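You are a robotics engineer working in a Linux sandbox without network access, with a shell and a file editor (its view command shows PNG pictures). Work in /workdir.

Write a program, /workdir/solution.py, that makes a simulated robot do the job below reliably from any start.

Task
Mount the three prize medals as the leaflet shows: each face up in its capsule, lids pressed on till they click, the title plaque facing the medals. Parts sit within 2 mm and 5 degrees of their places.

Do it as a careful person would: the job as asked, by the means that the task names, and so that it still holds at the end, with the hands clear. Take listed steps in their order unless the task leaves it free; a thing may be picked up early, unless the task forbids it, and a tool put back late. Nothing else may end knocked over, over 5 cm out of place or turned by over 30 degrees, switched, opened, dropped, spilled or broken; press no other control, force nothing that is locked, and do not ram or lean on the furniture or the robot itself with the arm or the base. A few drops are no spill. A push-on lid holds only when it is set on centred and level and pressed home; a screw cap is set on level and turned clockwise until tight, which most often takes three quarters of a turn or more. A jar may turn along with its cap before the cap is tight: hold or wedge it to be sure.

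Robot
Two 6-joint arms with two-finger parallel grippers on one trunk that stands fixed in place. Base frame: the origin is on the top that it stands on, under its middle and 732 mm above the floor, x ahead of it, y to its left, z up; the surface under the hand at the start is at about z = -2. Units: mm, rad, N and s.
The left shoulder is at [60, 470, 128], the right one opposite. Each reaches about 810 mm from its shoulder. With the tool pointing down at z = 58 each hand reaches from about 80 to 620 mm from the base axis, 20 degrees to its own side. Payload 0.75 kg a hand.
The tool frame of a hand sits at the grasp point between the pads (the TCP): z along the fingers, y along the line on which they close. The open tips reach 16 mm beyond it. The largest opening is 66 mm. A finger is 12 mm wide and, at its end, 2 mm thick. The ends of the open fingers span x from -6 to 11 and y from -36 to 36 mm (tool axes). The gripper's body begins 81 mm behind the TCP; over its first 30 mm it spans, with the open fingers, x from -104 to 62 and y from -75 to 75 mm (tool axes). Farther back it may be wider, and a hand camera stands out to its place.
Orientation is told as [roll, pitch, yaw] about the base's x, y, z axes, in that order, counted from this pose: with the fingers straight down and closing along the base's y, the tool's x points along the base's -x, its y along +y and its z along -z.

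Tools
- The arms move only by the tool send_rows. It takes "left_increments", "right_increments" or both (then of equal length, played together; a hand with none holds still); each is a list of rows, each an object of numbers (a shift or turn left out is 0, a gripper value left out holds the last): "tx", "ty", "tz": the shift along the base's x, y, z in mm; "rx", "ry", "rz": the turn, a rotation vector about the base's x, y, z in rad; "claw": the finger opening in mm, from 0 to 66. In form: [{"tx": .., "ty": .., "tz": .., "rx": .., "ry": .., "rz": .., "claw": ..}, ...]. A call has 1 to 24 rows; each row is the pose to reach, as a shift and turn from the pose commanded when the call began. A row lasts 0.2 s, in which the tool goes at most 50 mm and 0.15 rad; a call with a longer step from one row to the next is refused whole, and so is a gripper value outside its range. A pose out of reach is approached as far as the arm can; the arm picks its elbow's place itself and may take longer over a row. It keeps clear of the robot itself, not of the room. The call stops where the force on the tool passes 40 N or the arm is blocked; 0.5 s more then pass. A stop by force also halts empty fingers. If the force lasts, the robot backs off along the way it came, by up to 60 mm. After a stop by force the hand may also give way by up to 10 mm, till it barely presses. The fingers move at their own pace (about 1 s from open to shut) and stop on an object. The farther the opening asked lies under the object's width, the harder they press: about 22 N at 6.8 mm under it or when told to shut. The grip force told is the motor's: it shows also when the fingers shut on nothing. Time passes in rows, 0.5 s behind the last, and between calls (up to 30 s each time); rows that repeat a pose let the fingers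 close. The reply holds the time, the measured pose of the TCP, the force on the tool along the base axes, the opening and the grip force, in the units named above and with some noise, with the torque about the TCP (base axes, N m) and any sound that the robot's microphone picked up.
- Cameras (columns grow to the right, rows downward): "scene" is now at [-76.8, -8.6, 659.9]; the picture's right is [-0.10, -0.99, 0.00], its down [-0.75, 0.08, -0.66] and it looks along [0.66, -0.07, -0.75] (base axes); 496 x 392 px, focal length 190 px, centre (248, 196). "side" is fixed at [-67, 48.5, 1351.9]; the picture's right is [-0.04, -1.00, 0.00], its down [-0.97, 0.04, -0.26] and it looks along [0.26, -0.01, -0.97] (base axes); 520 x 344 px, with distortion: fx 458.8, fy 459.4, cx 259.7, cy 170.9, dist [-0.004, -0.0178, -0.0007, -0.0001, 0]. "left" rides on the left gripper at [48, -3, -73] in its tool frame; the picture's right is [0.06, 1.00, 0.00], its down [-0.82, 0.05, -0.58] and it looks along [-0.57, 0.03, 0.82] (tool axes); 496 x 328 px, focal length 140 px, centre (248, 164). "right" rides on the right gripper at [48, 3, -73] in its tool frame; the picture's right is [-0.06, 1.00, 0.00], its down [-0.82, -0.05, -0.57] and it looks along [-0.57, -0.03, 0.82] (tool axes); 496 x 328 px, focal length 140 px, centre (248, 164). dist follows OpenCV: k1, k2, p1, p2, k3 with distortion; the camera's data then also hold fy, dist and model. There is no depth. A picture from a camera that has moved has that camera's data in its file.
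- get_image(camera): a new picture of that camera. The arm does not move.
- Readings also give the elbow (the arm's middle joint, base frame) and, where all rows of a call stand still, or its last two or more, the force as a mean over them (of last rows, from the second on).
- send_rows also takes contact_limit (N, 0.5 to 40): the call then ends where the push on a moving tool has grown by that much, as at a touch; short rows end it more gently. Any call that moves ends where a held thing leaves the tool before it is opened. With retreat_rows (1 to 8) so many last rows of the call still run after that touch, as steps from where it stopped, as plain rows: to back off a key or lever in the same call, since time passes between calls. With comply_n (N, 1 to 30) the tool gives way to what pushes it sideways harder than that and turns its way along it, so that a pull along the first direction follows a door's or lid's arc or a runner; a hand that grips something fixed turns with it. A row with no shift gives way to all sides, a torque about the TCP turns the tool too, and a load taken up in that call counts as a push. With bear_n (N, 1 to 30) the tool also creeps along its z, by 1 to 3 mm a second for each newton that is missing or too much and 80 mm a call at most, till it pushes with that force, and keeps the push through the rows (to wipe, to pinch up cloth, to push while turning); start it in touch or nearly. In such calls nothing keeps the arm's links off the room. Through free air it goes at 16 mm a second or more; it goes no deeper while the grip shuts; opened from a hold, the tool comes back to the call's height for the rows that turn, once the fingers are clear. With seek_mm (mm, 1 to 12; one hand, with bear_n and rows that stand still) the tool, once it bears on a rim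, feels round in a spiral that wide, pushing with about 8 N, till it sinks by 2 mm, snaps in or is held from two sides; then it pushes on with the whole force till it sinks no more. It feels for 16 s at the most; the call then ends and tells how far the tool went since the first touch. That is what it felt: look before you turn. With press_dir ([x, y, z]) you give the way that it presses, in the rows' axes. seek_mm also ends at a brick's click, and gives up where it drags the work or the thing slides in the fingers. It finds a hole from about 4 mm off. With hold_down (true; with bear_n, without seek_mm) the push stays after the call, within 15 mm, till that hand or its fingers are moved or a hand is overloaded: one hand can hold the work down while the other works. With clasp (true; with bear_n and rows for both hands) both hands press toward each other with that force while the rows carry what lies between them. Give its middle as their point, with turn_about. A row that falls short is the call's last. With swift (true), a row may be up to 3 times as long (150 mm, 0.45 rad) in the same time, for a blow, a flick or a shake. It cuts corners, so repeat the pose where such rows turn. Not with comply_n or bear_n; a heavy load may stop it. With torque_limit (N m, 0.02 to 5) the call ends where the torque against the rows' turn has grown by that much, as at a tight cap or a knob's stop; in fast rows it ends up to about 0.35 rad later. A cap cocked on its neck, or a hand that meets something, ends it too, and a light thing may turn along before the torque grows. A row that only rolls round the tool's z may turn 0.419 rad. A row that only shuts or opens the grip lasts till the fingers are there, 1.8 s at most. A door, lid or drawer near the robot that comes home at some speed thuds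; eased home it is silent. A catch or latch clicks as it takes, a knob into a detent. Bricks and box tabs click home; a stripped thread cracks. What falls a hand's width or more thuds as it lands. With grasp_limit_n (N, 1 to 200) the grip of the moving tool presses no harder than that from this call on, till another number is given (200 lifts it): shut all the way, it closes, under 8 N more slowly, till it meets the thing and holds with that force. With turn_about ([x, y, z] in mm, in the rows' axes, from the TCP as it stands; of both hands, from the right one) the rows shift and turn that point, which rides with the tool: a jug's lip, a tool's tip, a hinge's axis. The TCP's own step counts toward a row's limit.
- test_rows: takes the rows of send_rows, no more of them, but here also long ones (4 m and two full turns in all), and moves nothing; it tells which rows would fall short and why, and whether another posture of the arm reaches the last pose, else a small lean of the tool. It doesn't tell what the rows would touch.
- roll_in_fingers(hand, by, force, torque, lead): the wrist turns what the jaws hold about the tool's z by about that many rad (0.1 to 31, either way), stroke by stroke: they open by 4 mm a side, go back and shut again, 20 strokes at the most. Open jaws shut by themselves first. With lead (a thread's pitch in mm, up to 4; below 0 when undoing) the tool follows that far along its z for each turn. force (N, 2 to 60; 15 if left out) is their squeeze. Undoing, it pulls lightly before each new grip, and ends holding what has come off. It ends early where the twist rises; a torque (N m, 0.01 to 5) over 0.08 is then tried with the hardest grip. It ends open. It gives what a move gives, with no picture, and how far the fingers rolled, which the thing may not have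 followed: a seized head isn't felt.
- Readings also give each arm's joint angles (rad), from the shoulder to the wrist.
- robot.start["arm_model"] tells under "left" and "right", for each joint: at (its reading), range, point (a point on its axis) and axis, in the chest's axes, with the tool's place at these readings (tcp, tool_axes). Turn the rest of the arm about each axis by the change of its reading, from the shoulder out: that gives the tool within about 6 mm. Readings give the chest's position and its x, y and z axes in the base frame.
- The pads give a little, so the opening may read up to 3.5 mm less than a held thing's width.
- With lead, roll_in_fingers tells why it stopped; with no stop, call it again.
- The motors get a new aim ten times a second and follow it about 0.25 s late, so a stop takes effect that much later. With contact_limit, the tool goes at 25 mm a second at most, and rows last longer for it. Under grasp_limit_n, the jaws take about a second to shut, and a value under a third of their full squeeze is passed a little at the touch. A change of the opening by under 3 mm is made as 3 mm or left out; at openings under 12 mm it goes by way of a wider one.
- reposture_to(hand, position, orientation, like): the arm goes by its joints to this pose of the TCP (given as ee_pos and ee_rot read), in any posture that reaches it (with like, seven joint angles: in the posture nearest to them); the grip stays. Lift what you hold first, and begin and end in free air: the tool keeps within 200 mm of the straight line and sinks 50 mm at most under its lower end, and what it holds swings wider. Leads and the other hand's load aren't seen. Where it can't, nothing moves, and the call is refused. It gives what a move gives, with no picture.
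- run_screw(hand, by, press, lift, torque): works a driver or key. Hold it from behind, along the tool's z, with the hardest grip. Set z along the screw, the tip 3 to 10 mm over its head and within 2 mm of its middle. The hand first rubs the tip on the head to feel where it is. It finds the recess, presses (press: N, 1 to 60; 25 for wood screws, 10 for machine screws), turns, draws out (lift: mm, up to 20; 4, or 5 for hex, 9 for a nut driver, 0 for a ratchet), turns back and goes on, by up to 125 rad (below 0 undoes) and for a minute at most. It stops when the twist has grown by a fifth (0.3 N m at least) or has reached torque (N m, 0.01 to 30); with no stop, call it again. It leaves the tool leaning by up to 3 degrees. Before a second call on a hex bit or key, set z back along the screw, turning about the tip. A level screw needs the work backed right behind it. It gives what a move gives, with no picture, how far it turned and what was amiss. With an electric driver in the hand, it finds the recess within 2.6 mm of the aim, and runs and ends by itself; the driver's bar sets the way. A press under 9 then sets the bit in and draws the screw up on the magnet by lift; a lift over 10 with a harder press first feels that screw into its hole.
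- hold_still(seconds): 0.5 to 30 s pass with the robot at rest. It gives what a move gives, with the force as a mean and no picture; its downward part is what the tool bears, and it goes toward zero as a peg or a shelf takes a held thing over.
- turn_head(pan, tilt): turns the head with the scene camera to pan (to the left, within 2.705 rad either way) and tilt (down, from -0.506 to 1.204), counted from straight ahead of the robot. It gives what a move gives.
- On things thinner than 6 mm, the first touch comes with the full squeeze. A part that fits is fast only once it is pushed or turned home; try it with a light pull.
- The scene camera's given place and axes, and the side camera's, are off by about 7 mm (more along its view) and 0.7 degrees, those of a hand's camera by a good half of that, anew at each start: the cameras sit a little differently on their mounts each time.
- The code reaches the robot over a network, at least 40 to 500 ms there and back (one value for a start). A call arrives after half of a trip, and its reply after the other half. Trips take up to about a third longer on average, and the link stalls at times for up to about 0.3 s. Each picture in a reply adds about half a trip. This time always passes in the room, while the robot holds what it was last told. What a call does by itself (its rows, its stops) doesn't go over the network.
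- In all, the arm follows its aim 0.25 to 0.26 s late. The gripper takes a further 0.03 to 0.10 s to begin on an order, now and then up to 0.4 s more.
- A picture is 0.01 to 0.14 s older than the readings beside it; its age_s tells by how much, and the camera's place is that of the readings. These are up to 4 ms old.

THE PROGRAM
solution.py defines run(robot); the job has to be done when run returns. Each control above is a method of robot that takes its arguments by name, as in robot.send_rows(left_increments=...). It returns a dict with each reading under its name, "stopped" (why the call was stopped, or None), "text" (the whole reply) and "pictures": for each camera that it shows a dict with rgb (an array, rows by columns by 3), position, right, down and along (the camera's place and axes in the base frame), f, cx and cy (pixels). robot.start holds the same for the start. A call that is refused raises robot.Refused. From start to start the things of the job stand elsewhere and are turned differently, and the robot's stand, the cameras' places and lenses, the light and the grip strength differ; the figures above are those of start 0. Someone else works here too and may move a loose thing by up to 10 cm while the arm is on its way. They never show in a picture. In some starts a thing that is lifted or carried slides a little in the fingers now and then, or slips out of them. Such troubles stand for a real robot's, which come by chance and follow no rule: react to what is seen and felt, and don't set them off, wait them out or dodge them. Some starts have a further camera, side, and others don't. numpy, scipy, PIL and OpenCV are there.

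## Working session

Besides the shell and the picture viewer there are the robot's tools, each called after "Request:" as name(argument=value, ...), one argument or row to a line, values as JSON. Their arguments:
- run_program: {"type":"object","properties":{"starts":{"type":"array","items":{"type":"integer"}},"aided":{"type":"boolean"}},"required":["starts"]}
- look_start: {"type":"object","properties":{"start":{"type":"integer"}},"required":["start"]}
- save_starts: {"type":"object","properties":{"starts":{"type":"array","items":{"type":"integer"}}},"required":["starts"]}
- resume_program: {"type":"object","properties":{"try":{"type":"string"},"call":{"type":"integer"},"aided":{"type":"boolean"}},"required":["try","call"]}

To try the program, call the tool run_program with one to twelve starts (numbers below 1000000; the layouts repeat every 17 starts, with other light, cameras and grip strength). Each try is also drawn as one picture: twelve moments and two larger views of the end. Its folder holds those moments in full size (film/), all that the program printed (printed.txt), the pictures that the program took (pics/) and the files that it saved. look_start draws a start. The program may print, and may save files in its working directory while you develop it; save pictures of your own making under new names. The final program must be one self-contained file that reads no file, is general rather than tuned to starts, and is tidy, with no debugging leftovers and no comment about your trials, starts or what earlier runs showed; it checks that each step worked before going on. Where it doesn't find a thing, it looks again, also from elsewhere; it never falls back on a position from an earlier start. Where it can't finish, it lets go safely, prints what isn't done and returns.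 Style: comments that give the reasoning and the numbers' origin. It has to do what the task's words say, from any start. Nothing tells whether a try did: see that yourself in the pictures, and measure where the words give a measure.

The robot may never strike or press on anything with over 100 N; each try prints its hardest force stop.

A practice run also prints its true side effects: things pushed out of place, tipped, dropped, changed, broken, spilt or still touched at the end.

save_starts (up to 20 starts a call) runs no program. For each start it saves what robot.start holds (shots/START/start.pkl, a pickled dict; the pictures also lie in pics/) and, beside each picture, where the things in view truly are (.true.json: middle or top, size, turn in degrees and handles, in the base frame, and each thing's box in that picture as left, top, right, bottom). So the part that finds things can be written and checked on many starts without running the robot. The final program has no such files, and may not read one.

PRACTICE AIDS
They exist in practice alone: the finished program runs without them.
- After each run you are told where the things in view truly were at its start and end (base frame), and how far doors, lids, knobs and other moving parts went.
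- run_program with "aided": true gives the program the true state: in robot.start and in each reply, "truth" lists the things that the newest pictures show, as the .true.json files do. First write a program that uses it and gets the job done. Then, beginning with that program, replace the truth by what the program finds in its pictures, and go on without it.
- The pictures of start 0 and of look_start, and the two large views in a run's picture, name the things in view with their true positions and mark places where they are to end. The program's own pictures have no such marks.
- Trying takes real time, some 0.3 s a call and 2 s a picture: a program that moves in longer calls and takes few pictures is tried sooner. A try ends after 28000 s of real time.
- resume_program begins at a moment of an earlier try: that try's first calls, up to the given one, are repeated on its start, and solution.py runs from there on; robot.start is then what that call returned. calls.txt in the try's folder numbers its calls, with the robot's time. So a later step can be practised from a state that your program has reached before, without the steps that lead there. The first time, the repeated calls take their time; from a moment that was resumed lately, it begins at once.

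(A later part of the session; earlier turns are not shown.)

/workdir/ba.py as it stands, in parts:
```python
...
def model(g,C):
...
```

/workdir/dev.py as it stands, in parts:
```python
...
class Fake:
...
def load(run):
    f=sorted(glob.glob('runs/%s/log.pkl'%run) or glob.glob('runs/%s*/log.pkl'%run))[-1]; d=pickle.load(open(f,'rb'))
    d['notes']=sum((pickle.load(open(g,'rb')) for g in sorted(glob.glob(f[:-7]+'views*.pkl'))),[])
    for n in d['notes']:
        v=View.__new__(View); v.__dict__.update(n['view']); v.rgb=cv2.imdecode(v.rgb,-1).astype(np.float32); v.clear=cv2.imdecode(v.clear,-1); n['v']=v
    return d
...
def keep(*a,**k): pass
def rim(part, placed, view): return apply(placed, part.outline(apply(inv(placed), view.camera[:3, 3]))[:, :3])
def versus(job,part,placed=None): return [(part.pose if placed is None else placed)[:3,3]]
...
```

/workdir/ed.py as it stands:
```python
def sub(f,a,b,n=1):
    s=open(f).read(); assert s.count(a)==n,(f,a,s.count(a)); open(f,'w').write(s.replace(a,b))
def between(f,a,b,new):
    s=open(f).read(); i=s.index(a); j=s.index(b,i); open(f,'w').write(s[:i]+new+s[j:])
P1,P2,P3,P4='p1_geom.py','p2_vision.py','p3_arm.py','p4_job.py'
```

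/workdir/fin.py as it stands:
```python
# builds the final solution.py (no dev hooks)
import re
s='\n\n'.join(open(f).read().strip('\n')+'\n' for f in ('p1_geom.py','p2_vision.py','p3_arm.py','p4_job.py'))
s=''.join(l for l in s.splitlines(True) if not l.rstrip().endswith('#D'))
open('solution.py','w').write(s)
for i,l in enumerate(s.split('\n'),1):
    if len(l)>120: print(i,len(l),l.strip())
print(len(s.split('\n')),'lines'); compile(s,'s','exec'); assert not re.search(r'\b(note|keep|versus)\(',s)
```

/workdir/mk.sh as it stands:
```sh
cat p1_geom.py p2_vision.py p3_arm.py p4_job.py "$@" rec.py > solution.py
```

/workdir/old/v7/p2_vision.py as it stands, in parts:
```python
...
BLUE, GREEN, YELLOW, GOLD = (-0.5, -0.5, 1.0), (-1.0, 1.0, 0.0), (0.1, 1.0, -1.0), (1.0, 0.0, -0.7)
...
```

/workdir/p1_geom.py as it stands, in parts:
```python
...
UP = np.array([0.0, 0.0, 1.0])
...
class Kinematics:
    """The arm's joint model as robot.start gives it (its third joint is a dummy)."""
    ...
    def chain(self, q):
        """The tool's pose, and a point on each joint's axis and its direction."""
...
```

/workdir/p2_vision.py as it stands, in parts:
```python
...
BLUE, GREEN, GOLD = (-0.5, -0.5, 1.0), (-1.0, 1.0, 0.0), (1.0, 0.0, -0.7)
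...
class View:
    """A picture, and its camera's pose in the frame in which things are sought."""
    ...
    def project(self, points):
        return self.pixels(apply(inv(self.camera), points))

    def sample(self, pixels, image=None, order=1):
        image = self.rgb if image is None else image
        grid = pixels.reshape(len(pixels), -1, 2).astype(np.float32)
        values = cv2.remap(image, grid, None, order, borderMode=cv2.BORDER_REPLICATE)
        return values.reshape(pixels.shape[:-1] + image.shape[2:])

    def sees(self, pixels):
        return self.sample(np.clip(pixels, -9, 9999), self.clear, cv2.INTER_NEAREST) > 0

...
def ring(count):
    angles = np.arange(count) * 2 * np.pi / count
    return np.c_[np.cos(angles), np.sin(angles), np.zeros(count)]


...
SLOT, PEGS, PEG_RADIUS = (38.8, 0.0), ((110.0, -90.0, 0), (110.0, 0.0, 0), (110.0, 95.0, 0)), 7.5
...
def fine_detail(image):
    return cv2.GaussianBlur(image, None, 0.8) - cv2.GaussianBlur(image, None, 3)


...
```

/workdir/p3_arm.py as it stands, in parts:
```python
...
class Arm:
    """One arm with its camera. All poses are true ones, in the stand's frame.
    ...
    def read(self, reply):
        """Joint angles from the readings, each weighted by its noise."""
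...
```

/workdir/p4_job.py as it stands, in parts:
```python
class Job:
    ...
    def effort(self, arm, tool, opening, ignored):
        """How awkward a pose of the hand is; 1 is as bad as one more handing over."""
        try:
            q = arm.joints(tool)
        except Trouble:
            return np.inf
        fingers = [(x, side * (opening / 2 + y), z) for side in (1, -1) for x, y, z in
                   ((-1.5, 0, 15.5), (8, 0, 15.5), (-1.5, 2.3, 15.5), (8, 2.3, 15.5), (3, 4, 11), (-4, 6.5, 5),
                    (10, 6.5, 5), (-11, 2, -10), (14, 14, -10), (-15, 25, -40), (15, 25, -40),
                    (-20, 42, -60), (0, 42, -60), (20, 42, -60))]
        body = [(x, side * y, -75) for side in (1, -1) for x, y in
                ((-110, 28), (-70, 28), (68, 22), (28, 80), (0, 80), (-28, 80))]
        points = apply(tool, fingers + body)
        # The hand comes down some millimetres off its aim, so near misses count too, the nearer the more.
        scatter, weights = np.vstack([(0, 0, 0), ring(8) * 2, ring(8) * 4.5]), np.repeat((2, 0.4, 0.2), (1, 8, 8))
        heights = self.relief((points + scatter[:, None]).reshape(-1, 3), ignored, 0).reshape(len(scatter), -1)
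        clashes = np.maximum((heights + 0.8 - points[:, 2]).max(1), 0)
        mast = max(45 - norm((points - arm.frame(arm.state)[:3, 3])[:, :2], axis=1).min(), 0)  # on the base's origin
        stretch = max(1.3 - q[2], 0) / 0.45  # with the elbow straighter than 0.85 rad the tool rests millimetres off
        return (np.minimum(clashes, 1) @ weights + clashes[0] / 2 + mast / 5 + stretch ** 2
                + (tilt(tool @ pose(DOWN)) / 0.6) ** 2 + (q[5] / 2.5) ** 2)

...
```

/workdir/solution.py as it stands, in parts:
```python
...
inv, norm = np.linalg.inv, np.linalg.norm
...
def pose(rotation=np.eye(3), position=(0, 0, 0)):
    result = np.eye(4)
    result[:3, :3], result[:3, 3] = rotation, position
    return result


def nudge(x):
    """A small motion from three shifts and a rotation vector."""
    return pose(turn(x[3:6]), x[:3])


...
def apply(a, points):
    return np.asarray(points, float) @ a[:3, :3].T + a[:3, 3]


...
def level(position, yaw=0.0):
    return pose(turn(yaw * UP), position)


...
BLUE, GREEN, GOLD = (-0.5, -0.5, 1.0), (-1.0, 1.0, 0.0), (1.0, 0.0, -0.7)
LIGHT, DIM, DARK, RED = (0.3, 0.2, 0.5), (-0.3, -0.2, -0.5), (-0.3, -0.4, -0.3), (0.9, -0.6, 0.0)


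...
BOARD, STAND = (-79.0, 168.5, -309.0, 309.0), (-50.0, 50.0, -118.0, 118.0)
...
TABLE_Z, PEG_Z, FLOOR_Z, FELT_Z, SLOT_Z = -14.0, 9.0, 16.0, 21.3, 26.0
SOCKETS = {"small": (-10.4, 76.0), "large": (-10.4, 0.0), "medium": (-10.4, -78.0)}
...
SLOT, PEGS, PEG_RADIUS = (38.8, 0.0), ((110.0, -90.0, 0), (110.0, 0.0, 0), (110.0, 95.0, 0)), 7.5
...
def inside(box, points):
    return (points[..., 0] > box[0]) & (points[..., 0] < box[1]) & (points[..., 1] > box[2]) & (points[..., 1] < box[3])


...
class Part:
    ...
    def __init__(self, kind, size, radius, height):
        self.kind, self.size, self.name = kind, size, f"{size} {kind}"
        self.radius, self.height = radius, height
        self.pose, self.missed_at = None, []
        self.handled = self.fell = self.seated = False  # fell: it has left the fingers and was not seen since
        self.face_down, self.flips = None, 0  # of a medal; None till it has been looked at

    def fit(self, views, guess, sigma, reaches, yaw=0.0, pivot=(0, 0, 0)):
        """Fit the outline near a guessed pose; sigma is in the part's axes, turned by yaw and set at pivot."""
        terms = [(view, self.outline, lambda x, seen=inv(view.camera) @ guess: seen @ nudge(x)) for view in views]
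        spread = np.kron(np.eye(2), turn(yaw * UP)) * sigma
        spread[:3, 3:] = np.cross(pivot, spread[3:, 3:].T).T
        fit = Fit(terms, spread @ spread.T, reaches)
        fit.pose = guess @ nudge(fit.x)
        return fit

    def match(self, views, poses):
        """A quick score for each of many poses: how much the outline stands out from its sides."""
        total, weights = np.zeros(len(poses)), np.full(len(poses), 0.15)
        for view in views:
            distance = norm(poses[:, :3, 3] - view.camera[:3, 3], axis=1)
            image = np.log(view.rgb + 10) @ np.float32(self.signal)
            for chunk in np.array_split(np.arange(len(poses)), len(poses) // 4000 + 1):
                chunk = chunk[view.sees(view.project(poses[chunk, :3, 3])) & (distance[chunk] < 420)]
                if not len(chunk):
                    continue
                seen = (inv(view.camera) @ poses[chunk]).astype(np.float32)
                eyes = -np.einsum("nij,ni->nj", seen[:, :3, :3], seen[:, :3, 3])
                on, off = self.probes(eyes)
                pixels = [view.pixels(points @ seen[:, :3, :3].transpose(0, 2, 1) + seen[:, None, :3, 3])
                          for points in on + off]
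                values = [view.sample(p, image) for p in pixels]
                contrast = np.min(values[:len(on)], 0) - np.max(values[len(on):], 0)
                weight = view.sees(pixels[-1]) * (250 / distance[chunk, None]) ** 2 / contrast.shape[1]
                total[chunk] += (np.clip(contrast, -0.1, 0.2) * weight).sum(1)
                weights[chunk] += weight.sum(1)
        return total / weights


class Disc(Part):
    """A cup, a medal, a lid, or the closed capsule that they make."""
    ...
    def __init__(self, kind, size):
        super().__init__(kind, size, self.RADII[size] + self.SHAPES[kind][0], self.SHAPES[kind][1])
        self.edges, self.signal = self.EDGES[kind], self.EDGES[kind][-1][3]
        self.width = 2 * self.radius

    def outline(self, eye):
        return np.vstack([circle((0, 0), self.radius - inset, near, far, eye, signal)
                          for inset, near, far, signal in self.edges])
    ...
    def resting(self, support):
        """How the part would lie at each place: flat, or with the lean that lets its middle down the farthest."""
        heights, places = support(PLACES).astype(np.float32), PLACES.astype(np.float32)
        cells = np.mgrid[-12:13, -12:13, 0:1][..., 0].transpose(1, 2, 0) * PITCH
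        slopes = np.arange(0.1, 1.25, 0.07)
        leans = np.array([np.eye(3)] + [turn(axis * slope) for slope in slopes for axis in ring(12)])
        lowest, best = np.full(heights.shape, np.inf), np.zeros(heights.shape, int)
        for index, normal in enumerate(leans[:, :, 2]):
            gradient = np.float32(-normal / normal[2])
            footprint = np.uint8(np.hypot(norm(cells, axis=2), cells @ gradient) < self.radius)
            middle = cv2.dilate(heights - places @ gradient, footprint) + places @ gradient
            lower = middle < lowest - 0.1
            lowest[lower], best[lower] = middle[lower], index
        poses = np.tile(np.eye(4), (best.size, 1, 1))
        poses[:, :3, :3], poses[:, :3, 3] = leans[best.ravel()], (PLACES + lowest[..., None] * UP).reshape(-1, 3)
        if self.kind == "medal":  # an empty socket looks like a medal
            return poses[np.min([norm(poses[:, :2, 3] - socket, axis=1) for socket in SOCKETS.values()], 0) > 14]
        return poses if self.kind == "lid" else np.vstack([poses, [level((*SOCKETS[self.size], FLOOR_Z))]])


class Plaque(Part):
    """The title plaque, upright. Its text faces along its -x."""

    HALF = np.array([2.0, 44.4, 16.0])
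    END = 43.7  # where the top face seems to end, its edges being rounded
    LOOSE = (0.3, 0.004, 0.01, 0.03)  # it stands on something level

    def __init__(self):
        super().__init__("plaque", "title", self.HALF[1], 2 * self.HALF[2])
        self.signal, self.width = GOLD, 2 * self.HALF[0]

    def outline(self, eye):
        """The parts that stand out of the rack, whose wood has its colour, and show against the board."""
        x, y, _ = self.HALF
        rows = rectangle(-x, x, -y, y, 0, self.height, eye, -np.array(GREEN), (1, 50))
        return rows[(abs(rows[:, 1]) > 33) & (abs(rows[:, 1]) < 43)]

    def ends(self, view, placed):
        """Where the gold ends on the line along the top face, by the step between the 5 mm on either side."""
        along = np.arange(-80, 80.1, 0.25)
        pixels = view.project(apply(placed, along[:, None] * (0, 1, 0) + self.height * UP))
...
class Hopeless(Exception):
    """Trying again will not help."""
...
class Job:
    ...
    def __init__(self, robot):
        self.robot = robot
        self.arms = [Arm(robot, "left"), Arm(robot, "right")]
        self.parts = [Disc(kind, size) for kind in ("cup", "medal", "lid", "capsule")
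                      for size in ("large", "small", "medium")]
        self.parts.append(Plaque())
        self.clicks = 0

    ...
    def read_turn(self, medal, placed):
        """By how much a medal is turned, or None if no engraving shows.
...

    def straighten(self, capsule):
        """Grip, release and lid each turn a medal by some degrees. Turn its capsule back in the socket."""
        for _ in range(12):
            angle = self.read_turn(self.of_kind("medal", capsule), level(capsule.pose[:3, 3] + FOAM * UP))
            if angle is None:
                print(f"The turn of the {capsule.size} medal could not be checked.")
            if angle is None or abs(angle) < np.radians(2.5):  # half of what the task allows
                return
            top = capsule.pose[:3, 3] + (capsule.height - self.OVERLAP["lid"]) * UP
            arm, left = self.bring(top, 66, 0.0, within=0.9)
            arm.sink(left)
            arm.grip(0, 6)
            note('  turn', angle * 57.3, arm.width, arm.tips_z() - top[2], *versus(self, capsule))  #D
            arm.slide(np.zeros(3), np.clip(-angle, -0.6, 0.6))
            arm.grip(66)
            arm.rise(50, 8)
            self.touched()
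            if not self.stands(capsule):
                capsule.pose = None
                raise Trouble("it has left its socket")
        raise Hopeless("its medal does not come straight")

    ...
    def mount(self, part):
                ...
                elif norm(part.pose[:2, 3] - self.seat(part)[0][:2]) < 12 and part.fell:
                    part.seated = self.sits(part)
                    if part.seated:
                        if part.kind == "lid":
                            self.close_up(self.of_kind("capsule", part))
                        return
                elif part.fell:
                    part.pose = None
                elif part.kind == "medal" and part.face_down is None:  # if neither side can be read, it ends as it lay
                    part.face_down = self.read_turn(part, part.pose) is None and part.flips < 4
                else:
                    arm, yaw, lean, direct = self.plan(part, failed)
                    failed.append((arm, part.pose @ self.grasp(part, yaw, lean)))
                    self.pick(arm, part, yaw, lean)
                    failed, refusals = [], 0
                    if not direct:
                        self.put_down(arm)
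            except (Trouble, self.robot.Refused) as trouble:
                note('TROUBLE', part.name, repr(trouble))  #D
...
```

```bash
cd /workdir && cat > y4.py <<'E'
exec(open('dev.py').read())
import functools
engraving=functools.lru_cache(None)(engraving)
rows=pickle.load(open('y2.pkl','rb'))
picks=[];faces=[];prev=None
for r in rows:
    f=fine_detail(r['im']); image=f[16:104,16:104]
    image = np.tanh(image / (3 * image[24:64, 24:64].std() + 1e-3)) * r['sees'][16:104,16:104] / 20
    w = np.lib.stride_tricks.sliding_window_view(image, (80, 80)).reshape(-1, 6400)
    r['s']=abs(w@engraving(r['size']).T).max(0)
    if r['tag']=='measure0': picks.append([])
    if r['tag'] in('measure0','measure1','pre') and picks: picks[-1].append(r)
    if r['tag']=='face':
        if prev!='face': faces.append([])
        faces[-1].append(r)
    prev=r['tag']
picks=[p for p in picks if len(p)>=3]
for name,S,st in (('2 views',picks,lambda p:np.sqrt(np.mean([r['s']**2 for r in p[:2]],0)).max()),('3 views',picks,lambda p:np.sqrt(np.mean([r['s']**2 for r in p[:3]],0)).max()),
   ('3 sum',picks,lambda p:np.sum([r['s']-0.12 for r in p[:3]],0).max()),('all sum',picks,lambda p:np.sum([r['s']-0.12 for r in p],0).max()),('face sum',faces,lambda p:np.sum([r['s']-0.12 for r in p],0).max())):
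  for sz in ('small','medium','large'):
    o=[]
    for dn in (False,True):
        v=np.sort([st(p) for p in S if (p[0]['size'],p[0]['down'])==(sz,dn)])
        o.append('n%d %s'%(len(v),v[-8:] if dn else v[:8]))
    print(name,sz,' || '.join(o))
E
python3 y4.py
```

```text
2 views small n78 [0.17 0.18 0.18 0.18 0.18 0.19 0.19 0.19] || n13 [0.14 0.14 0.15 0.15 0.15 0.16 0.16 0.17]
2 views medium n74 [0.18 0.19 0.21 0.21 0.22 0.22 0.22 0.22] || n13 [0.14 0.14 0.15 0.15 0.16 0.16 0.16 0.18]
2 views large n74 [0.22 0.25 0.25 0.26 0.27 0.27 0.28 0.28] || n7 [0.11 0.14 0.15 0.15 0.15 0.15 0.16]
3 views small n78 [0.15 0.15 0.16 0.17 0.17 0.17 0.18 0.18] || n13 [0.13 0.14 0.14 0.15 0.15 0.15 0.15 0.18]
3 views medium n74 [0.19 0.19 0.2  0.21 0.22 0.22 0.22 0.23] || n13 [0.14 0.14 0.14 0.14 0.14 0.15 0.15 0.17]
3 views large n74 [0.2  0.23 0.23 0.23 0.25 0.26 0.26 0.27] || n7 [0.11 0.13 0.14 0.14 0.14 0.15 0.16]
3 sum small n78 [0.07 0.08 0.09 0.1  0.11 0.13 0.15 0.16] || n13 [0.03 0.04 0.04 0.05 0.06 0.09 0.09 0.15]
3 sum medium n74 [0.19 0.21 0.21 0.26 0.27 0.29 0.29 0.29] || n13 [0.04 0.05 0.05 0.06 0.06 0.08 0.08 0.13]
3 sum large n74 [0.24 0.25 0.29 0.33 0.35 0.36 0.4  0.43] || n7 [-0.03  0.04  0.05  0.07  0.07  0.09  0.13]
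all sum small n78 [0.   0.08 0.1  0.11 0.13 0.13 0.14 0.14] || n13 [0.02 0.03 0.05 0.08 0.09 0.1  0.16 0.16]
all sum medium n74 [0.23 0.26 0.27 0.29 0.29 0.32 0.32 0.35] || n13 [0.05 0.05 0.06 0.06 0.06 0.08 0.1  0.13]
all sum large n74 [0.25 0.32 0.4  0.41 0.43 0.47 0.47 0.48] || n7 [-0.03 -0.01  0.04  0.07  0.07  0.09  0.13]
face sum small n23 [0.16 0.18 0.21 0.22 0.23 0.3  0.31 0.33] || n13 [-0.06 -0.05 -0.04 -0.03 -0.02 -0.02  0.01  0.01]
face sum medium n16 [0.37 0.39 0.43 0.43 0.48 0.57 0.59 0.6 ] || n11 [-0.07 -0.05 -0.05 -0.05 -0.04 -0.04 -0.04  0.02]
face sum large n17 [0.4  0.41 0.42 0.44 0.45 0.49 0.51 0.53] || n7 [-0.09 -0.09 -0.06 -0.05 -0.03 -0.03  0.01]
```

```bash
cd /workdir && cat x3.py t9.py; python3 x3.py 030_start161 "small medal" 225 320
```

```text
exec(open('dev.py').read())
d=load(sys.argv[1]); P=mkpart(sys.argv[2]); ims=[]
for m in d['notes']:
    if int(sys.argv[3])<=m['n']<=int(sys.argv[4]) and tname(P) in m['truth']:
        v=m['v']; c=apply(inv(m['S']),m['truth'][tname(P)]['centre'])
        if v.sees(v.project(c[None]))[0]:
            im=crop(v,c,[],140*50/norm(v.camera[:3,3]-c),380); cv2.putText(im,'%d %s'%(m['n'],m['tag']),(20,12),0,.4,(255,255,255)); ims.append(im)
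mont(ims[:int(sys.argv[6]) if len(sys.argv)>6 else 8],sys.argv[5] if len(sys.argv)>5 else 'v/a.png',4,1)
# offline: all searches after slips/moves
exec(open('dev.py').read())
import re,time
if sys.argv[1]=='old':
    for f in ('p2_vision.py','p4_job.py'): exec(open('old/v8/'+f).read())
for f in sorted(sum((glob.glob('runs/%s*/notes.txt'%a) for a in sys.argv[2:]),[])):
    r=f.split('/')[1]; ev=re.findall(r'^(\d+) TROUBLE (\w+ \w+) .*(?:left the tool|not in the fingers|not where it was)',open(f).read(),re.M)
    if not ev: continue
    d=load(r)
    for k,name in ev:
        N=[]; 
        for n in d['notes']:
            if n['n']>int(k):
                if n['tag']!='search': break
                N.append(n)
        if not N: continue
        J=Job(Fake(d['start']))
        for p in J.parts:
            p.pose=N[0]['poses'][p.name]
        for p in J.parts:
            p.seated=p.pose is not None and p.kind!='plaque' and norm(p.pose[:2,3]-SOCKETS[p.size])<4
        P=[p for p in J.parts if p.name==name][0]; P.pose=None; t0=time.time(); out=[]
        for M in [N[:1]]+[N[:4]]*(len(N)>1)+[N[:7]]*(len(N)>4)+[N]*(len(N)>7):
            C=sorted(J.candidates(P,[n['v'] for n in M]),key=lambda c:-c[0])[:2]
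            out.append('%d: '%len(M)+' '.join('%.2f/%.2f/%.0fmm t%d'%(v,f.share,norm(f.pose[:3,3]-true_pos(N[-1],P,f.pose)),tilt(f.pose)*57.3) for v,p,f in C))
        print(r[9:],name,'t%d'%N[-1]['truth'][tname(P)]['tilt'],' | '.join(out),'%.0fs'%(time.time()-t0),flush=True)
```

View /workdir/v/a.png

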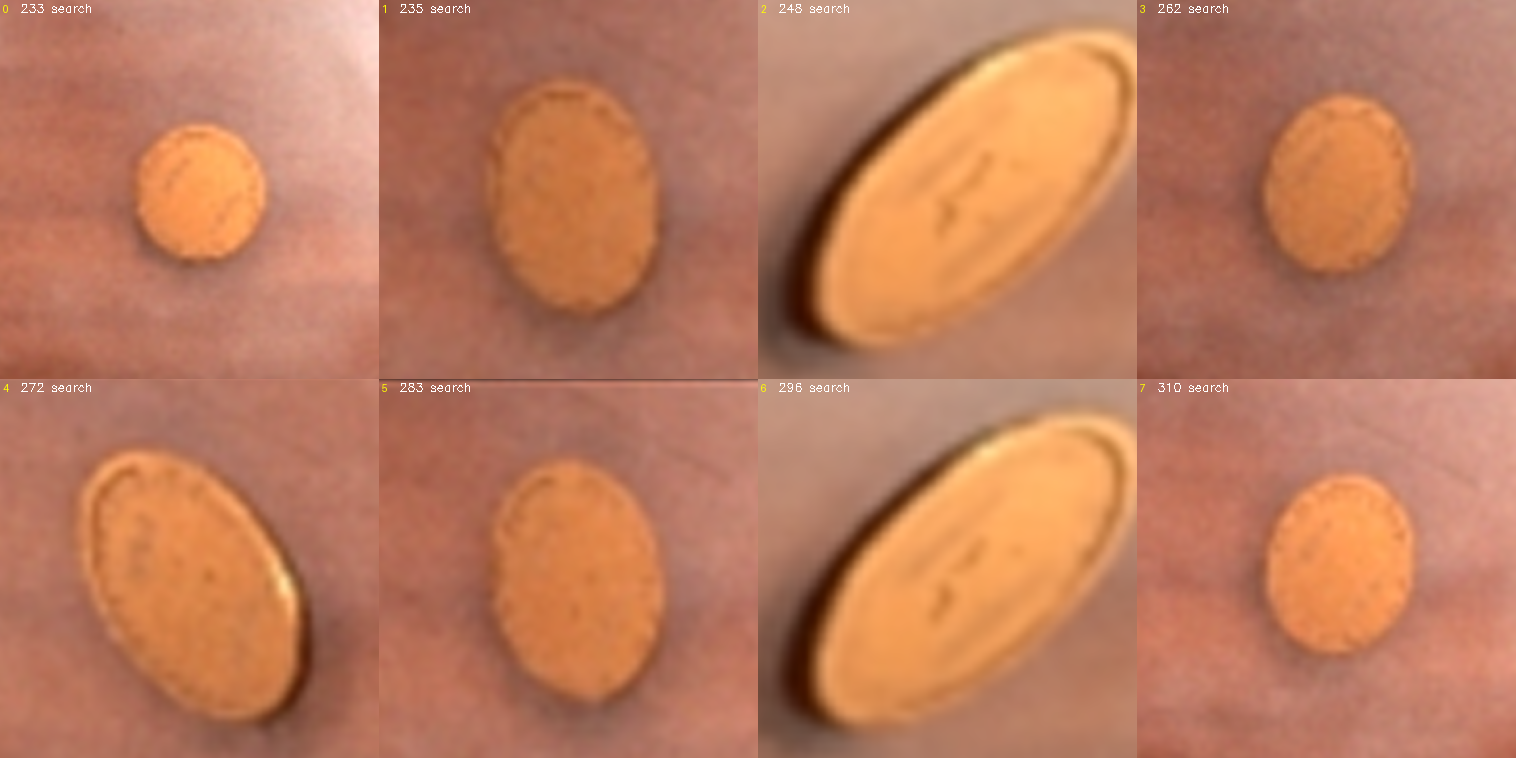

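```bash
cd /workdir && cat > y5.py <<'E'
exec(open('dev.py').read())
NM=dict(small='bronze',medium='silver',large='gold'); A={k:[] for k in NM}
for d in sorted(glob.glob('runs/030_*')+glob.glob('runs/026_*')):
    N=pickle.load(open(d+'/views00.pkl','rb')); T=[];M={k:[] for k in NM}
    for n in N:
        if n['tag']!='survey': continue
        v=View.__new__(View); v.__dict__.update(n['view']); v.rgb=cv2.imdecode(v.rgb,-1).astype(np.float32); v.clear=cv2.imdecode(v.clear,-1)
        px=v.project(np.array([(x,y,-14) for x in (-105,-120) for y in range(-200,201,20)],float)); ok=v.sees(px)
        if ok.sum()<4: continue
        t=np.log(np.median(v.sample(px)[ok],0)+10); T.append(t)
        for k,p in zip(('large','small','medium'),PEGS):
            px=v.project(ring(12)*8+p+14*UP)
            if v.sees(px).all(): M[k].append(np.log(np.median(v.sample(px),0)+10)-t)
    for k in NM: A[k]+=M[k]
    print(d[-3:],(np.exp(np.mean(T,0))-10).round(),*[np.mean(M[k],0) for k in NM])
for k in NM:
    a=np.array(A[k])
    for nm,s in (('GOLD',GOLD),('Y',(0.2,0.8,-1)),('Y2',(0,1,-0.9)),('BLUE',BLUE),('C',(-1,0.2,0.8))): print(k,nm,np.percentile(a@s,[0,10,50,90,100]))
E
python3 y5.py
```

```text
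136 [159. 107.  88.] [-0.6  -0.83 -1.25] [-0.35 -0.09 -0.03] [-0.44 -0.58 -1.29]
137 [128.  73.  57.] [-0.32 -0.4  -0.87] [-0.04  0.32  0.42] [-0.05  0.12 -0.6 ]
138 [180. 119.  71.] [-0.22 -0.57 -0.72] [-0.23 -0.11  0.09] [ 0.   -0.09 -0.85]
139 [132.  94.  65.] [-0.29 -0.53 -0.69] [-0.17  0.01  0.18] [-0.21 -0.38 -0.97]
140 [159. 101.  84.] [-0.42 -0.55 -0.97] [-0.18  0.07  0.14] [-0.23 -0.32 -1.03]
141 [139.  96.  74.] [-0.5  -0.66 -1.15] [-0.31 -0.14 -0.12] [-0.13 -0.13 -1.08]
142 [177. 114.  89.] [-0.63 -0.76 -1.34] [-0.53 -0.34 -0.33] [-0.25 -0.2  -1.13]
143 [147.  96.  58.] [-0.34 -0.56 -1.01] [-0.27 -0.05  0.07] [-0.03  0.   -0.95]
144 [128.  99.  71.] [-0.5  -0.72 -1.33] [-0.39 -0.27 -0.22] [-0.42 -0.54 -1.62]
145 [150. 103.  81.] [-0.28 -0.46 -0.84] [0.01 0.27 0.34] [ 0.08  0.08 -0.61]
146 [168.  98.  68.] [-0.39 -0.59 -1.14] [-0.16  0.27  0.56] [-0.25 -0.4  -1.35]
147 [145. 100.  85.] [-0.46 -0.72 -1.14] [-0.15  0.13  0.13] [-0.19 -0.27 -1.05]
150 [169.  98.  81.] [-0.52 -0.6  -1.66] [-0.35 -0.04 -0.04] [-0.28 -0.22 -1.57]
153 [138. 106.  70.] [-0.33 -0.65 -0.98] [-0.08  0.06  0.21] [-0.16 -0.33 -1.15]
160 [119.  72.  55.] [-0.03 -0.19 -0.58] [-0.01  0.27  0.31] [ 0.33  0.46 -0.19]
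161 [211. 161. 141.] [-0.49 -0.8  -1.25] [-0.45 -0.35 -0.38] [-0.21 -0.34 -1.25]
162 [139.  95.  69.] [-0.21 -0.54 -0.81] [-0.1   0.05  0.18] [-0.01 -0.16 -0.8 ]
163 [128.  86.  66.] [-0.17 -0.44 -0.91] [-0.2  -0.1  -0.13] [ 0.18  0.13 -0.8 ]
164 [150. 101.  83.] [-0.51 -0.68 -1.25] [-0.16  0.13  0.15] [-0.16 -0.16 -0.97]
165 [160. 116.  73.] [-0.37 -0.81 -1.25] [-0.04  0.25  0.57] [-0.12 -0.32 -1.34]
166 [166. 102.  80.] [-0.64 -0.83 -1.73] [-0.44 -0.14 -0.15] [-0.32 -0.26 -1.78]
167 [103.  68.  46.] [-0.25 -0.47 -0.62] [-0.21 -0.04  0.09] [-0.01 -0.08 -0.63]
168 [134.  91.  61.] [-0.31 -0.67 -1.05] [-0.18  0.06  0.21] [ 0.02 -0.09 -1.02]
169 [142.  98.  72.] [-0.38 -0.52 -0.88] [-0.1   0.22  0.45] [-0.23 -0.3  -1.03]
small GOLD [0.08 0.16 0.36 0.55 0.69]
small Y [0.09 0.25 0.49 0.75 1.21]
small Y2 [0.02 0.14 0.32 0.54 1.05]
small BLUE [-1.2  -0.85 -0.57 -0.28 -0.14]
small C [-1.01 -0.87 -0.58 -0.29 -0.2 ]
medium GOLD [-0.56 -0.45 -0.26 -0.16 -0.07]
medium Y [-0.38 -0.3  -0.12  0.03  0.05]
medium Y2 [-0.27 -0.2  -0.05  0.02  0.04]
medium BLUE [-0.04  0.01  0.21  0.42  0.51]
medium C [0.   0.08 0.28 0.54 0.67]
large GOLD [0.15 0.42 0.6  0.87 1.02]
large Y [0.37 0.61 0.89 1.37 1.62]
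large Y2 [0.41 0.56 0.79 1.19 1.43]
large BLUE [-1.64 -1.4  -0.9  -0.58 -0.29]
large C [-1.34 -1.12 -0.75 -0.46 -0.08]
```

```bash
cd /workdir && grep -n "outline(" *.py | grep -v solution.py | grep -vE "^p[23]_|stand_outline|board_outline|finger_outline|crisp" | cut -c1-110 | head; grep -n "mkpart" dev.py; python3 - <<'E'
from ed import *
sub(P2,'''LIGHT, DIM, DARK, RED = (0.3, 0.2, 0.5), (-0.3, -0.2, -0.5), (-0.3, -0.4, -0.3), (0.9, -0.6, 0.0)
''','''RED, YELLOW, GREY = (0.9, -0.6, 0.0), (0.3, 0.5, -0.8), (-1.0, 0.4, 0.7)
LIGHT, DIM, DARK = (0.3, 0.2, 0.5), (-0.3, -0.2, -0.5), (-0.3, -0.4, -0.3)
''')
sub(P2,'''        self.face_down, self.flips = None, 0  # of a medal; None till it has been looked at
''','''        self.face_down = False
''')
sub(P2,'''        terms = [(view, self.outline, lambda x, seen=inv(view.camera) @ guess: seen @ nudge(x)) for view in views]
''','''        terms = [(view, lambda eye: self.outline(eye, guess), lambda x, seen=inv(view.camera) @ guess: seen @ nudge(x))
                 for view in views]
''')
sub(P2,'''            distance = norm(poses[:, :3, 3] - view.camera[:3, 3], axis=1)
            image = np.log(view.rgb + 10) @ np.float32(self.signal)
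''','''            distance, image = norm(poses[:, :3, 3] - view.camera[:3, 3], axis=1), np.log(view.rgb + 10)
''')
sub(P2,'''                values = [view.sample(p, image) for p in pixels]
''','''                signals = np.float32(self.signal(poses[chunk, :3, 3]))[..., None]
                values = [(view.sample(p, image) @ signals)[..., 0] for p in pixels]
''')
sub(P2,'''        self.edges, self.signal = self.EDGES[kind], self.EDGES[kind][-1][3]
        self.width = 2 * self.radius

    def outline(self, eye):
''','''        self.edges, self.width = self.EDGES[kind], 2 * self.radius

    def signal(self, points):
        return LIGHT

    def outline(self, eye, placed):
''')
sub(P2,'''        if self.kind == "medal":  # an empty socket looks like a medal
            return poses[np.min([norm(poses[:, :2, 3] - socket, axis=1) for socket in SOCKETS.values()], 0) > 14]
        return poses if self.kind == "lid" else np.vstack([poses, [level((*SOCKETS[self.size], FLOOR_Z))]])
''','''        return poses if self.kind == "lid" else np.vstack([poses, [level((*SOCKETS[self.size], FLOOR_Z))]])


class Medal(Disc):
    """The large medal is gold, the medium one silver and the small one bronze."""

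    def __init__(self, size):
        super().__init__("medal", size)
        self.face_down, self.flips = None, 0  # None: not known yet

    def signal(self, points):
        """All are redder than board and felt. The wooden table is redder still, but not as yellow, or not as grey."""
        return np.where(inside(BOARD, points)[:, None], RED, GREY if self.size == "medium" else YELLOW)

    def outline(self, eye, placed):
        rows = super().outline(eye, placed)
        return np.c_[rows[:, :6], self.signal(apply(placed, rows[:, :3]))]

    def resting(self, support):
        """Anywhere but over a socket, which looks like a medal."""
        poses = super().resting(support)
        return poses[np.min([norm(poses[:, :2, 3] - socket, axis=1) for socket in SOCKETS.values()], 0) > 14]
''')
sub(P2,'''        self.signal, self.width = GOLD, 2 * self.HALF[0]

    def outline(self, eye):
''','''        self.width = 2 * self.HALF[0]

    def signal(self, points):
        return GOLD

    def outline(self, eye, placed):
''')
sub(P4,'''        self.parts = [Disc(kind, size) for kind in ("cup", "medal", "lid", "capsule")
                      for size in ("large", "small", "medium")]
''','''        self.parts = [Medal(size) if kind == "medal" else Disc(kind, size)
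                      for kind in ("cup", "medal", "lid", "capsule") for size in ("large", "small", "medium")]
''')
sub(P4,'''                elif part.kind == "medal" and part.face_down is None:  # if neither side can be read, it ends as it lay
                    part.face_down = self.read_turn(part, part.pose) is None and part.flips < 4
''','''                elif part.kind == "medal" and part.face_down is None:
                    part.face_down = self.lies_face_down(part)
''')
sub(P4,'''    def straighten(self, capsule):
''','''    def lies_face_down(self, medal):
        """The pegs hold the medals face up. One that lies elsewhere may have turned over as it fell.

        If neither side can be read, it is left as it lay, after an even number of flips.
        """
        if not medal.handled and norm((medal.pose[:3, 3] - PEGS)[:, :2], axis=1).min() < PEG_RADIUS:
            return False
        return medal.flips < 4 and self.read_turn(medal, medal.pose) is None

    def straighten(self, capsule):
''')
sub(P4,'''                print(f"The turn of the {capsule.size} medal could not be checked.")
            if angle is None or abs(angle) < np.radians(2.5):  # half of what the task allows
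''','''                raise Hopeless("no engraving shows, so its medal may be face down or askew")
            if abs(angle) < np.radians(2.5):  # half of what the task allows
''')
sub('rec.py',"part.outline(apply(inv(placed), view.camera[:3, 3]))","part.outline(apply(inv(placed), view.camera[:3, 3]), placed)")
E
tail -8 dev.py
```

```text
ba4.py:35:            p.edges=edges(x); Q=shifted(P,x[m+3*k:m+3*k+3]); rows=p.outline(apply(inv(Q),v.camera[:3
dev.py:43:def rim(part, placed, view): return apply(placed, part.outline(apply(inv(placed), view.camera[:3, 3]
rec.py:28:    return apply(placed, part.outline(apply(inv(placed), view.camera[:3, 3]))[:, :3])
47:def mkpart(name): return Plaque() if 'plaque' in name else Disc(*name.split()[::-1])
def pics(run,cam):
    return [dict(json.load(open(f[:-3]+'json')),rgb=cv2.imread(f)[...,::-1]) for f in sorted(glob.glob('runs/%s/pics/*%s.png'%(run,cam)))]
def calviews(run,side):
    d=pickle.load(open('runs/%s/log.pkl'%run,'rb')); arm=Arm(Fake(d['start']),side)
    arm.base=inv(find_stand(View(pics(run,'scene')[1]))[0]); V=[]; q=arm.rest
    for p in pics(run,side)[1:6]:
        v=View(p); v.q=q=arm.model.inverse(v.camera@inv(arm.nominal_mount),q); v.width=66; V.append(v)
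    return arm,V
```

```bash
cd /workdir && python3 - <<'E'
from ed import *
sub('dev.py',"part.outline(apply(inv(placed), view.camera[:3, 3]))","part.outline(apply(inv(placed), view.camera[:3, 3]), placed)")
sub('dev.py',"else Disc(*name.split()[::-1])","else Medal(name.split()[0]) if 'medal' in name else Disc(*name.split()[::-1])")
E
(python3 t9.py new 030 > o1.txt 2>&1 &  python3 t9.py new 027 > o2.txt 2>&1; wait); cut -c1-220 o1.txt o2.txt
```

```text
150 title plaque t0 1: 0.33/0.85/2mm t0 0s
153 large cup t0 1: 0.38/1.00/1mm t0 0s
153 large medal t14 1: 0.33/0.88/1mm t10 0.14/0.51/102mm t20 0s
160 large lid t0 1: 0.33/0.89/1mm t0 0.17/0.71/178mm t6 0s
161 medium cup t21 1: 0.27/1.00/295mm t0 0.12/0.46/266mm t5 | 4: 0.12/0.43/295mm t0 0.12/0.46/266mm t5 | 7: 0.33/0.95/2mm t22 1s
161 small medal t0 1: 0.24/0.75/2mm t0 0.19/0.75/316mm t22 | 4: 0.23/0.65/2mm t0 0.12/0.53/174mm t26 | 7: 0.23/0.65/2mm t0 0.14/0.46/330mm t19 | 38: 0.25/0.88/4mm t4 3s
161 small medal t0 1:  | 4: 0.15/0.45/288mm t17 | 7: 0.22/0.77/3mm t5 | 19: 0.22/0.60/3mm t0 2s
161 medium medal t180 1: 0.21/1.00/0mm t0 0.07/0.44/112mm t4 | 4: 0.21/0.98/4mm t4 | 7: 0.21/0.98/4mm t4 0.17/0.44/592mm t0 | 38:  3s
162 large lid t0 1: 0.31/0.82/4mm t4 0.14/0.72/452mm t19 0s
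165 medium medal t180 1: 0.37/1.00/0mm t0 0.19/0.75/95mm t4 0s
139 medium cup t0 1: 0.38/0.99/1mm t0 0.16/0.58/165mm t0 0s
146 small medal t25 1: 0.32/0.83/1mm t26 0s
148 large lid t0 1: 0.32/0.95/1mm t0 0.15/0.55/218mm t0 0s
150 large cup t0 1: 0.39/1.00/2mm t0 0s
150 medium medal t180 1: 0.30/0.90/1mm t0 0.14/0.42/96mm t0 0s
153 large medal t50 1: 0.13/0.42/182mm t25 0.13/0.44/153mm t22 | 4: 0.23/0.80/1mm t43 | 7: 0.23/0.80/1mm t43 0.12/0.42/375mm t6 | 38: 0.21/0.77/1mm t43 4s
153 title plaque t0 1: 0.31/0.85/2mm t0 0s
155 medium medal t21 1: 0.21/0.85/2mm t19 | 4: 0.17/0.43/384mm t0 0.16/0.69/1mm t19 | 7: 0.20/0.76/1mm t19 0.17/0.43/384mm t0 1s
156 large lid t0 1: 0.34/0.85/2mm t9 0s
```

```bash
cd /workdir && awk '$1>=206 && $1<=226' runs/030_start162/notes.txt | sed -E "s/ +/ /g" | cut -c1-260; awk '$1>=330 && $1<=341' runs/030_start162/notes.txt | sed -E "s/ +/ /g" | cut -c1-160
```

```text
207 face right 5 138 0.13 0.13 at [ -50.2 -149.3 -2.1] t1.8 TRUE [ -48.9 -149.3 -0.1] t180 y56
209 face right 6 -50 0.16 0.16 at [ -48.8 -149.8 -0.7] t8.7 TRUE [ -48.8 -149. -0.1] t180 y56
211 face right 7 -162 0.14 0.13 at [ -49.5 -149.6 -1.9] t1.6 TRUE [ -48.9 -149.3 -0.1] t180 y56
211 PLAN small medal 4.16 right yaw 61.39 lean 0.60 direct True
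214 free fit [ -48.2 -150.7 -0.8] 0.32 1.00
214 measure 1.00 48 at [ -48.4 -151. -0.2] t0.1 TRUE [ -48.9 -149.3 -0.1] t180 y56 [(23, 24), (35, 36)]
217 free fit [ -44. -153.5 1.1] 5.92 0.62
217 measure 0.62 30 at [ -44. -153.5 1.1] t5.9 TRUE [ -48.6 -149.3 -0.1] t180 y56 [(1, 6), (9, 11)]
218 !! ["right hand out of reach, approached as far as the arm can: row 1 (row 1: the arm can't take that pose from this posture; short by 11.0 mm and 0.087 rad)"]
218 TROUBLE small medal Trouble('the arm stopped: out of reach')
221 PLAN small medal 4.87 right yaw 160.45 lean 0.60 direct True
224 free fit [ -49.1 -149. -0.2] 1.48 1.00
224 measure 1.00 48 at [ -49. -149.1 -0.1] t0.0 TRUE [ -48.9 -149.3 -0.1] t180 y56 [(56, 59), (22, 23)]
330 face right 7 159 0.14 0.13 at [ -44. -170.3 -1.3] t1.5 TRUE [ -43.3 -170.4 -0.1] t180 y56
331 PLAN medium medal 4.25 right yaw 57.83 lean 0.60 direct True
334 free fit [ -42.9 -171.9 0.1] 1.68 1.00
334 measure 1.00 48 at [ -42.8 -171.7 -0.1] t0.1 TRUE [ -43.3 -170.4 -0.1] t180 y56 [(20, 22), (41, 41)]
337 free fit [ -37. -172.4 1.1] 1.08 0.98
337 measure 0.92 44 at [ -36.8 -172.1 0.6] t0.1 TRUE [ -43.2 -170.4 -0.1] t180 y56 [(2, 7), (9, 20)]
339 pre [-3.3 -1.1 -0.3] 0.81 err [ 4.3 -0.7 -0.7] miss [ -4.1 -1.2 -5.6 540.1 14.9 -539.9] trim [ -2.8 0.7 -0. 20. -6. -20. ]
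339 TROUBLE medium medal Trouble('out of reach')
341 PLAN medium medal 4.87 right yaw 85.73 lean 0.60 direct True
```

```bash
cd /workdir && python3 - <<'E'
exec(open('dev.py').read())
d=pickle.load(open('runs/030_start162/log.pkl','rb'))
arm=Arm(Fake(d['start']),'right'); print(arm.model.limits)
for n in (213,215,216,217,333,335,336,337,338):
    c=d['calls'][n-1][2]
    if 'right_joint angles' in c:
        q=np.array(c['right_joint angles'])[Kinematics.JOINTS]; _,p,a=arm.model.chain(q); print(n,q,'sin',norm(np.cross(a[3],a[5])))
# how near do normal runs get
for f in sorted(glob.glob('runs/027*/log.pkl')):
    d=pickle.load(open(f,'rb')); m=[]
    for side in('left','right'):
        arm=Arm(Fake(d['start']),side)
        m.append(min(norm(np.cross(*arm.model.chain(np.array(c[2][side+'_joint angles'])[Kinematics.JOINTS])[2][[3,5]])) for c in d['calls'] if side+'_joint angles' in c[2]))
    print(np.array(m),end='')
E
```

```text
[[-3.05  3.05]
 [-1.82  1.22]
 [ 0.03  3.11]
 [-3.05  3.05]
 [-1.83  2.2 ]
 [-3.05  3.05]]
213 [ 1.08 -0.55  2.66  0.01  0.4  -0.07] sin 0.3856801740242261
215 [ 1.1  -0.35  2.77 -0.09  0.09  0.05] sin 0.08882772778241785
216 [ 1.09 -0.3   2.78  0.    0.04 -0.04] sin 0.0419327163192964
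333 [ 1.04 -0.62  2.7  -0.05  0.43  0.01] sin 0.4131814547520004
335 [ 1.02 -0.41  2.82 -0.01  0.12 -0.03] sin 0.11469199883271709
336 [ 1.03 -0.37  2.82 -0.04  0.07 -0.  ] sin 0.06789270779599108
338 [ 1.   -0.32  2.84  0.07 -0.01 -0.14] sin 0.009055462511677128
[0.43 0.44][0.76 0.68][0.64 0.66][0.76 0.67][0.68 0.64][0.76 0.59][0.74 0.58][0.66 0.74][0.72 0.53][0.37 0.53][0.25 0.48][0.56 0.75]
```

```bash
cd /workdir && python3 - <<'E'
from ed import *
sub(P4,'''        return (np.minimum(clashes, 1) @ weights + clashes[0] / 2 + mast / 5 + stretch ** 2
''','''        lock = max(0.45 - q[4], 0) / 0.2  # with the wrist straight, its two rolls have one axis
        return (np.minimum(clashes, 1) @ weights + clashes[0] / 2 + mast / 5 + stretch ** 2 + lock ** 2
''')
E
python3 fin.py; ./mk.sh; rm -rf runs/01* runs/020* runs/021* runs/022*; du -sh runs
```

```text
1595 lines
6.1G	runs
```

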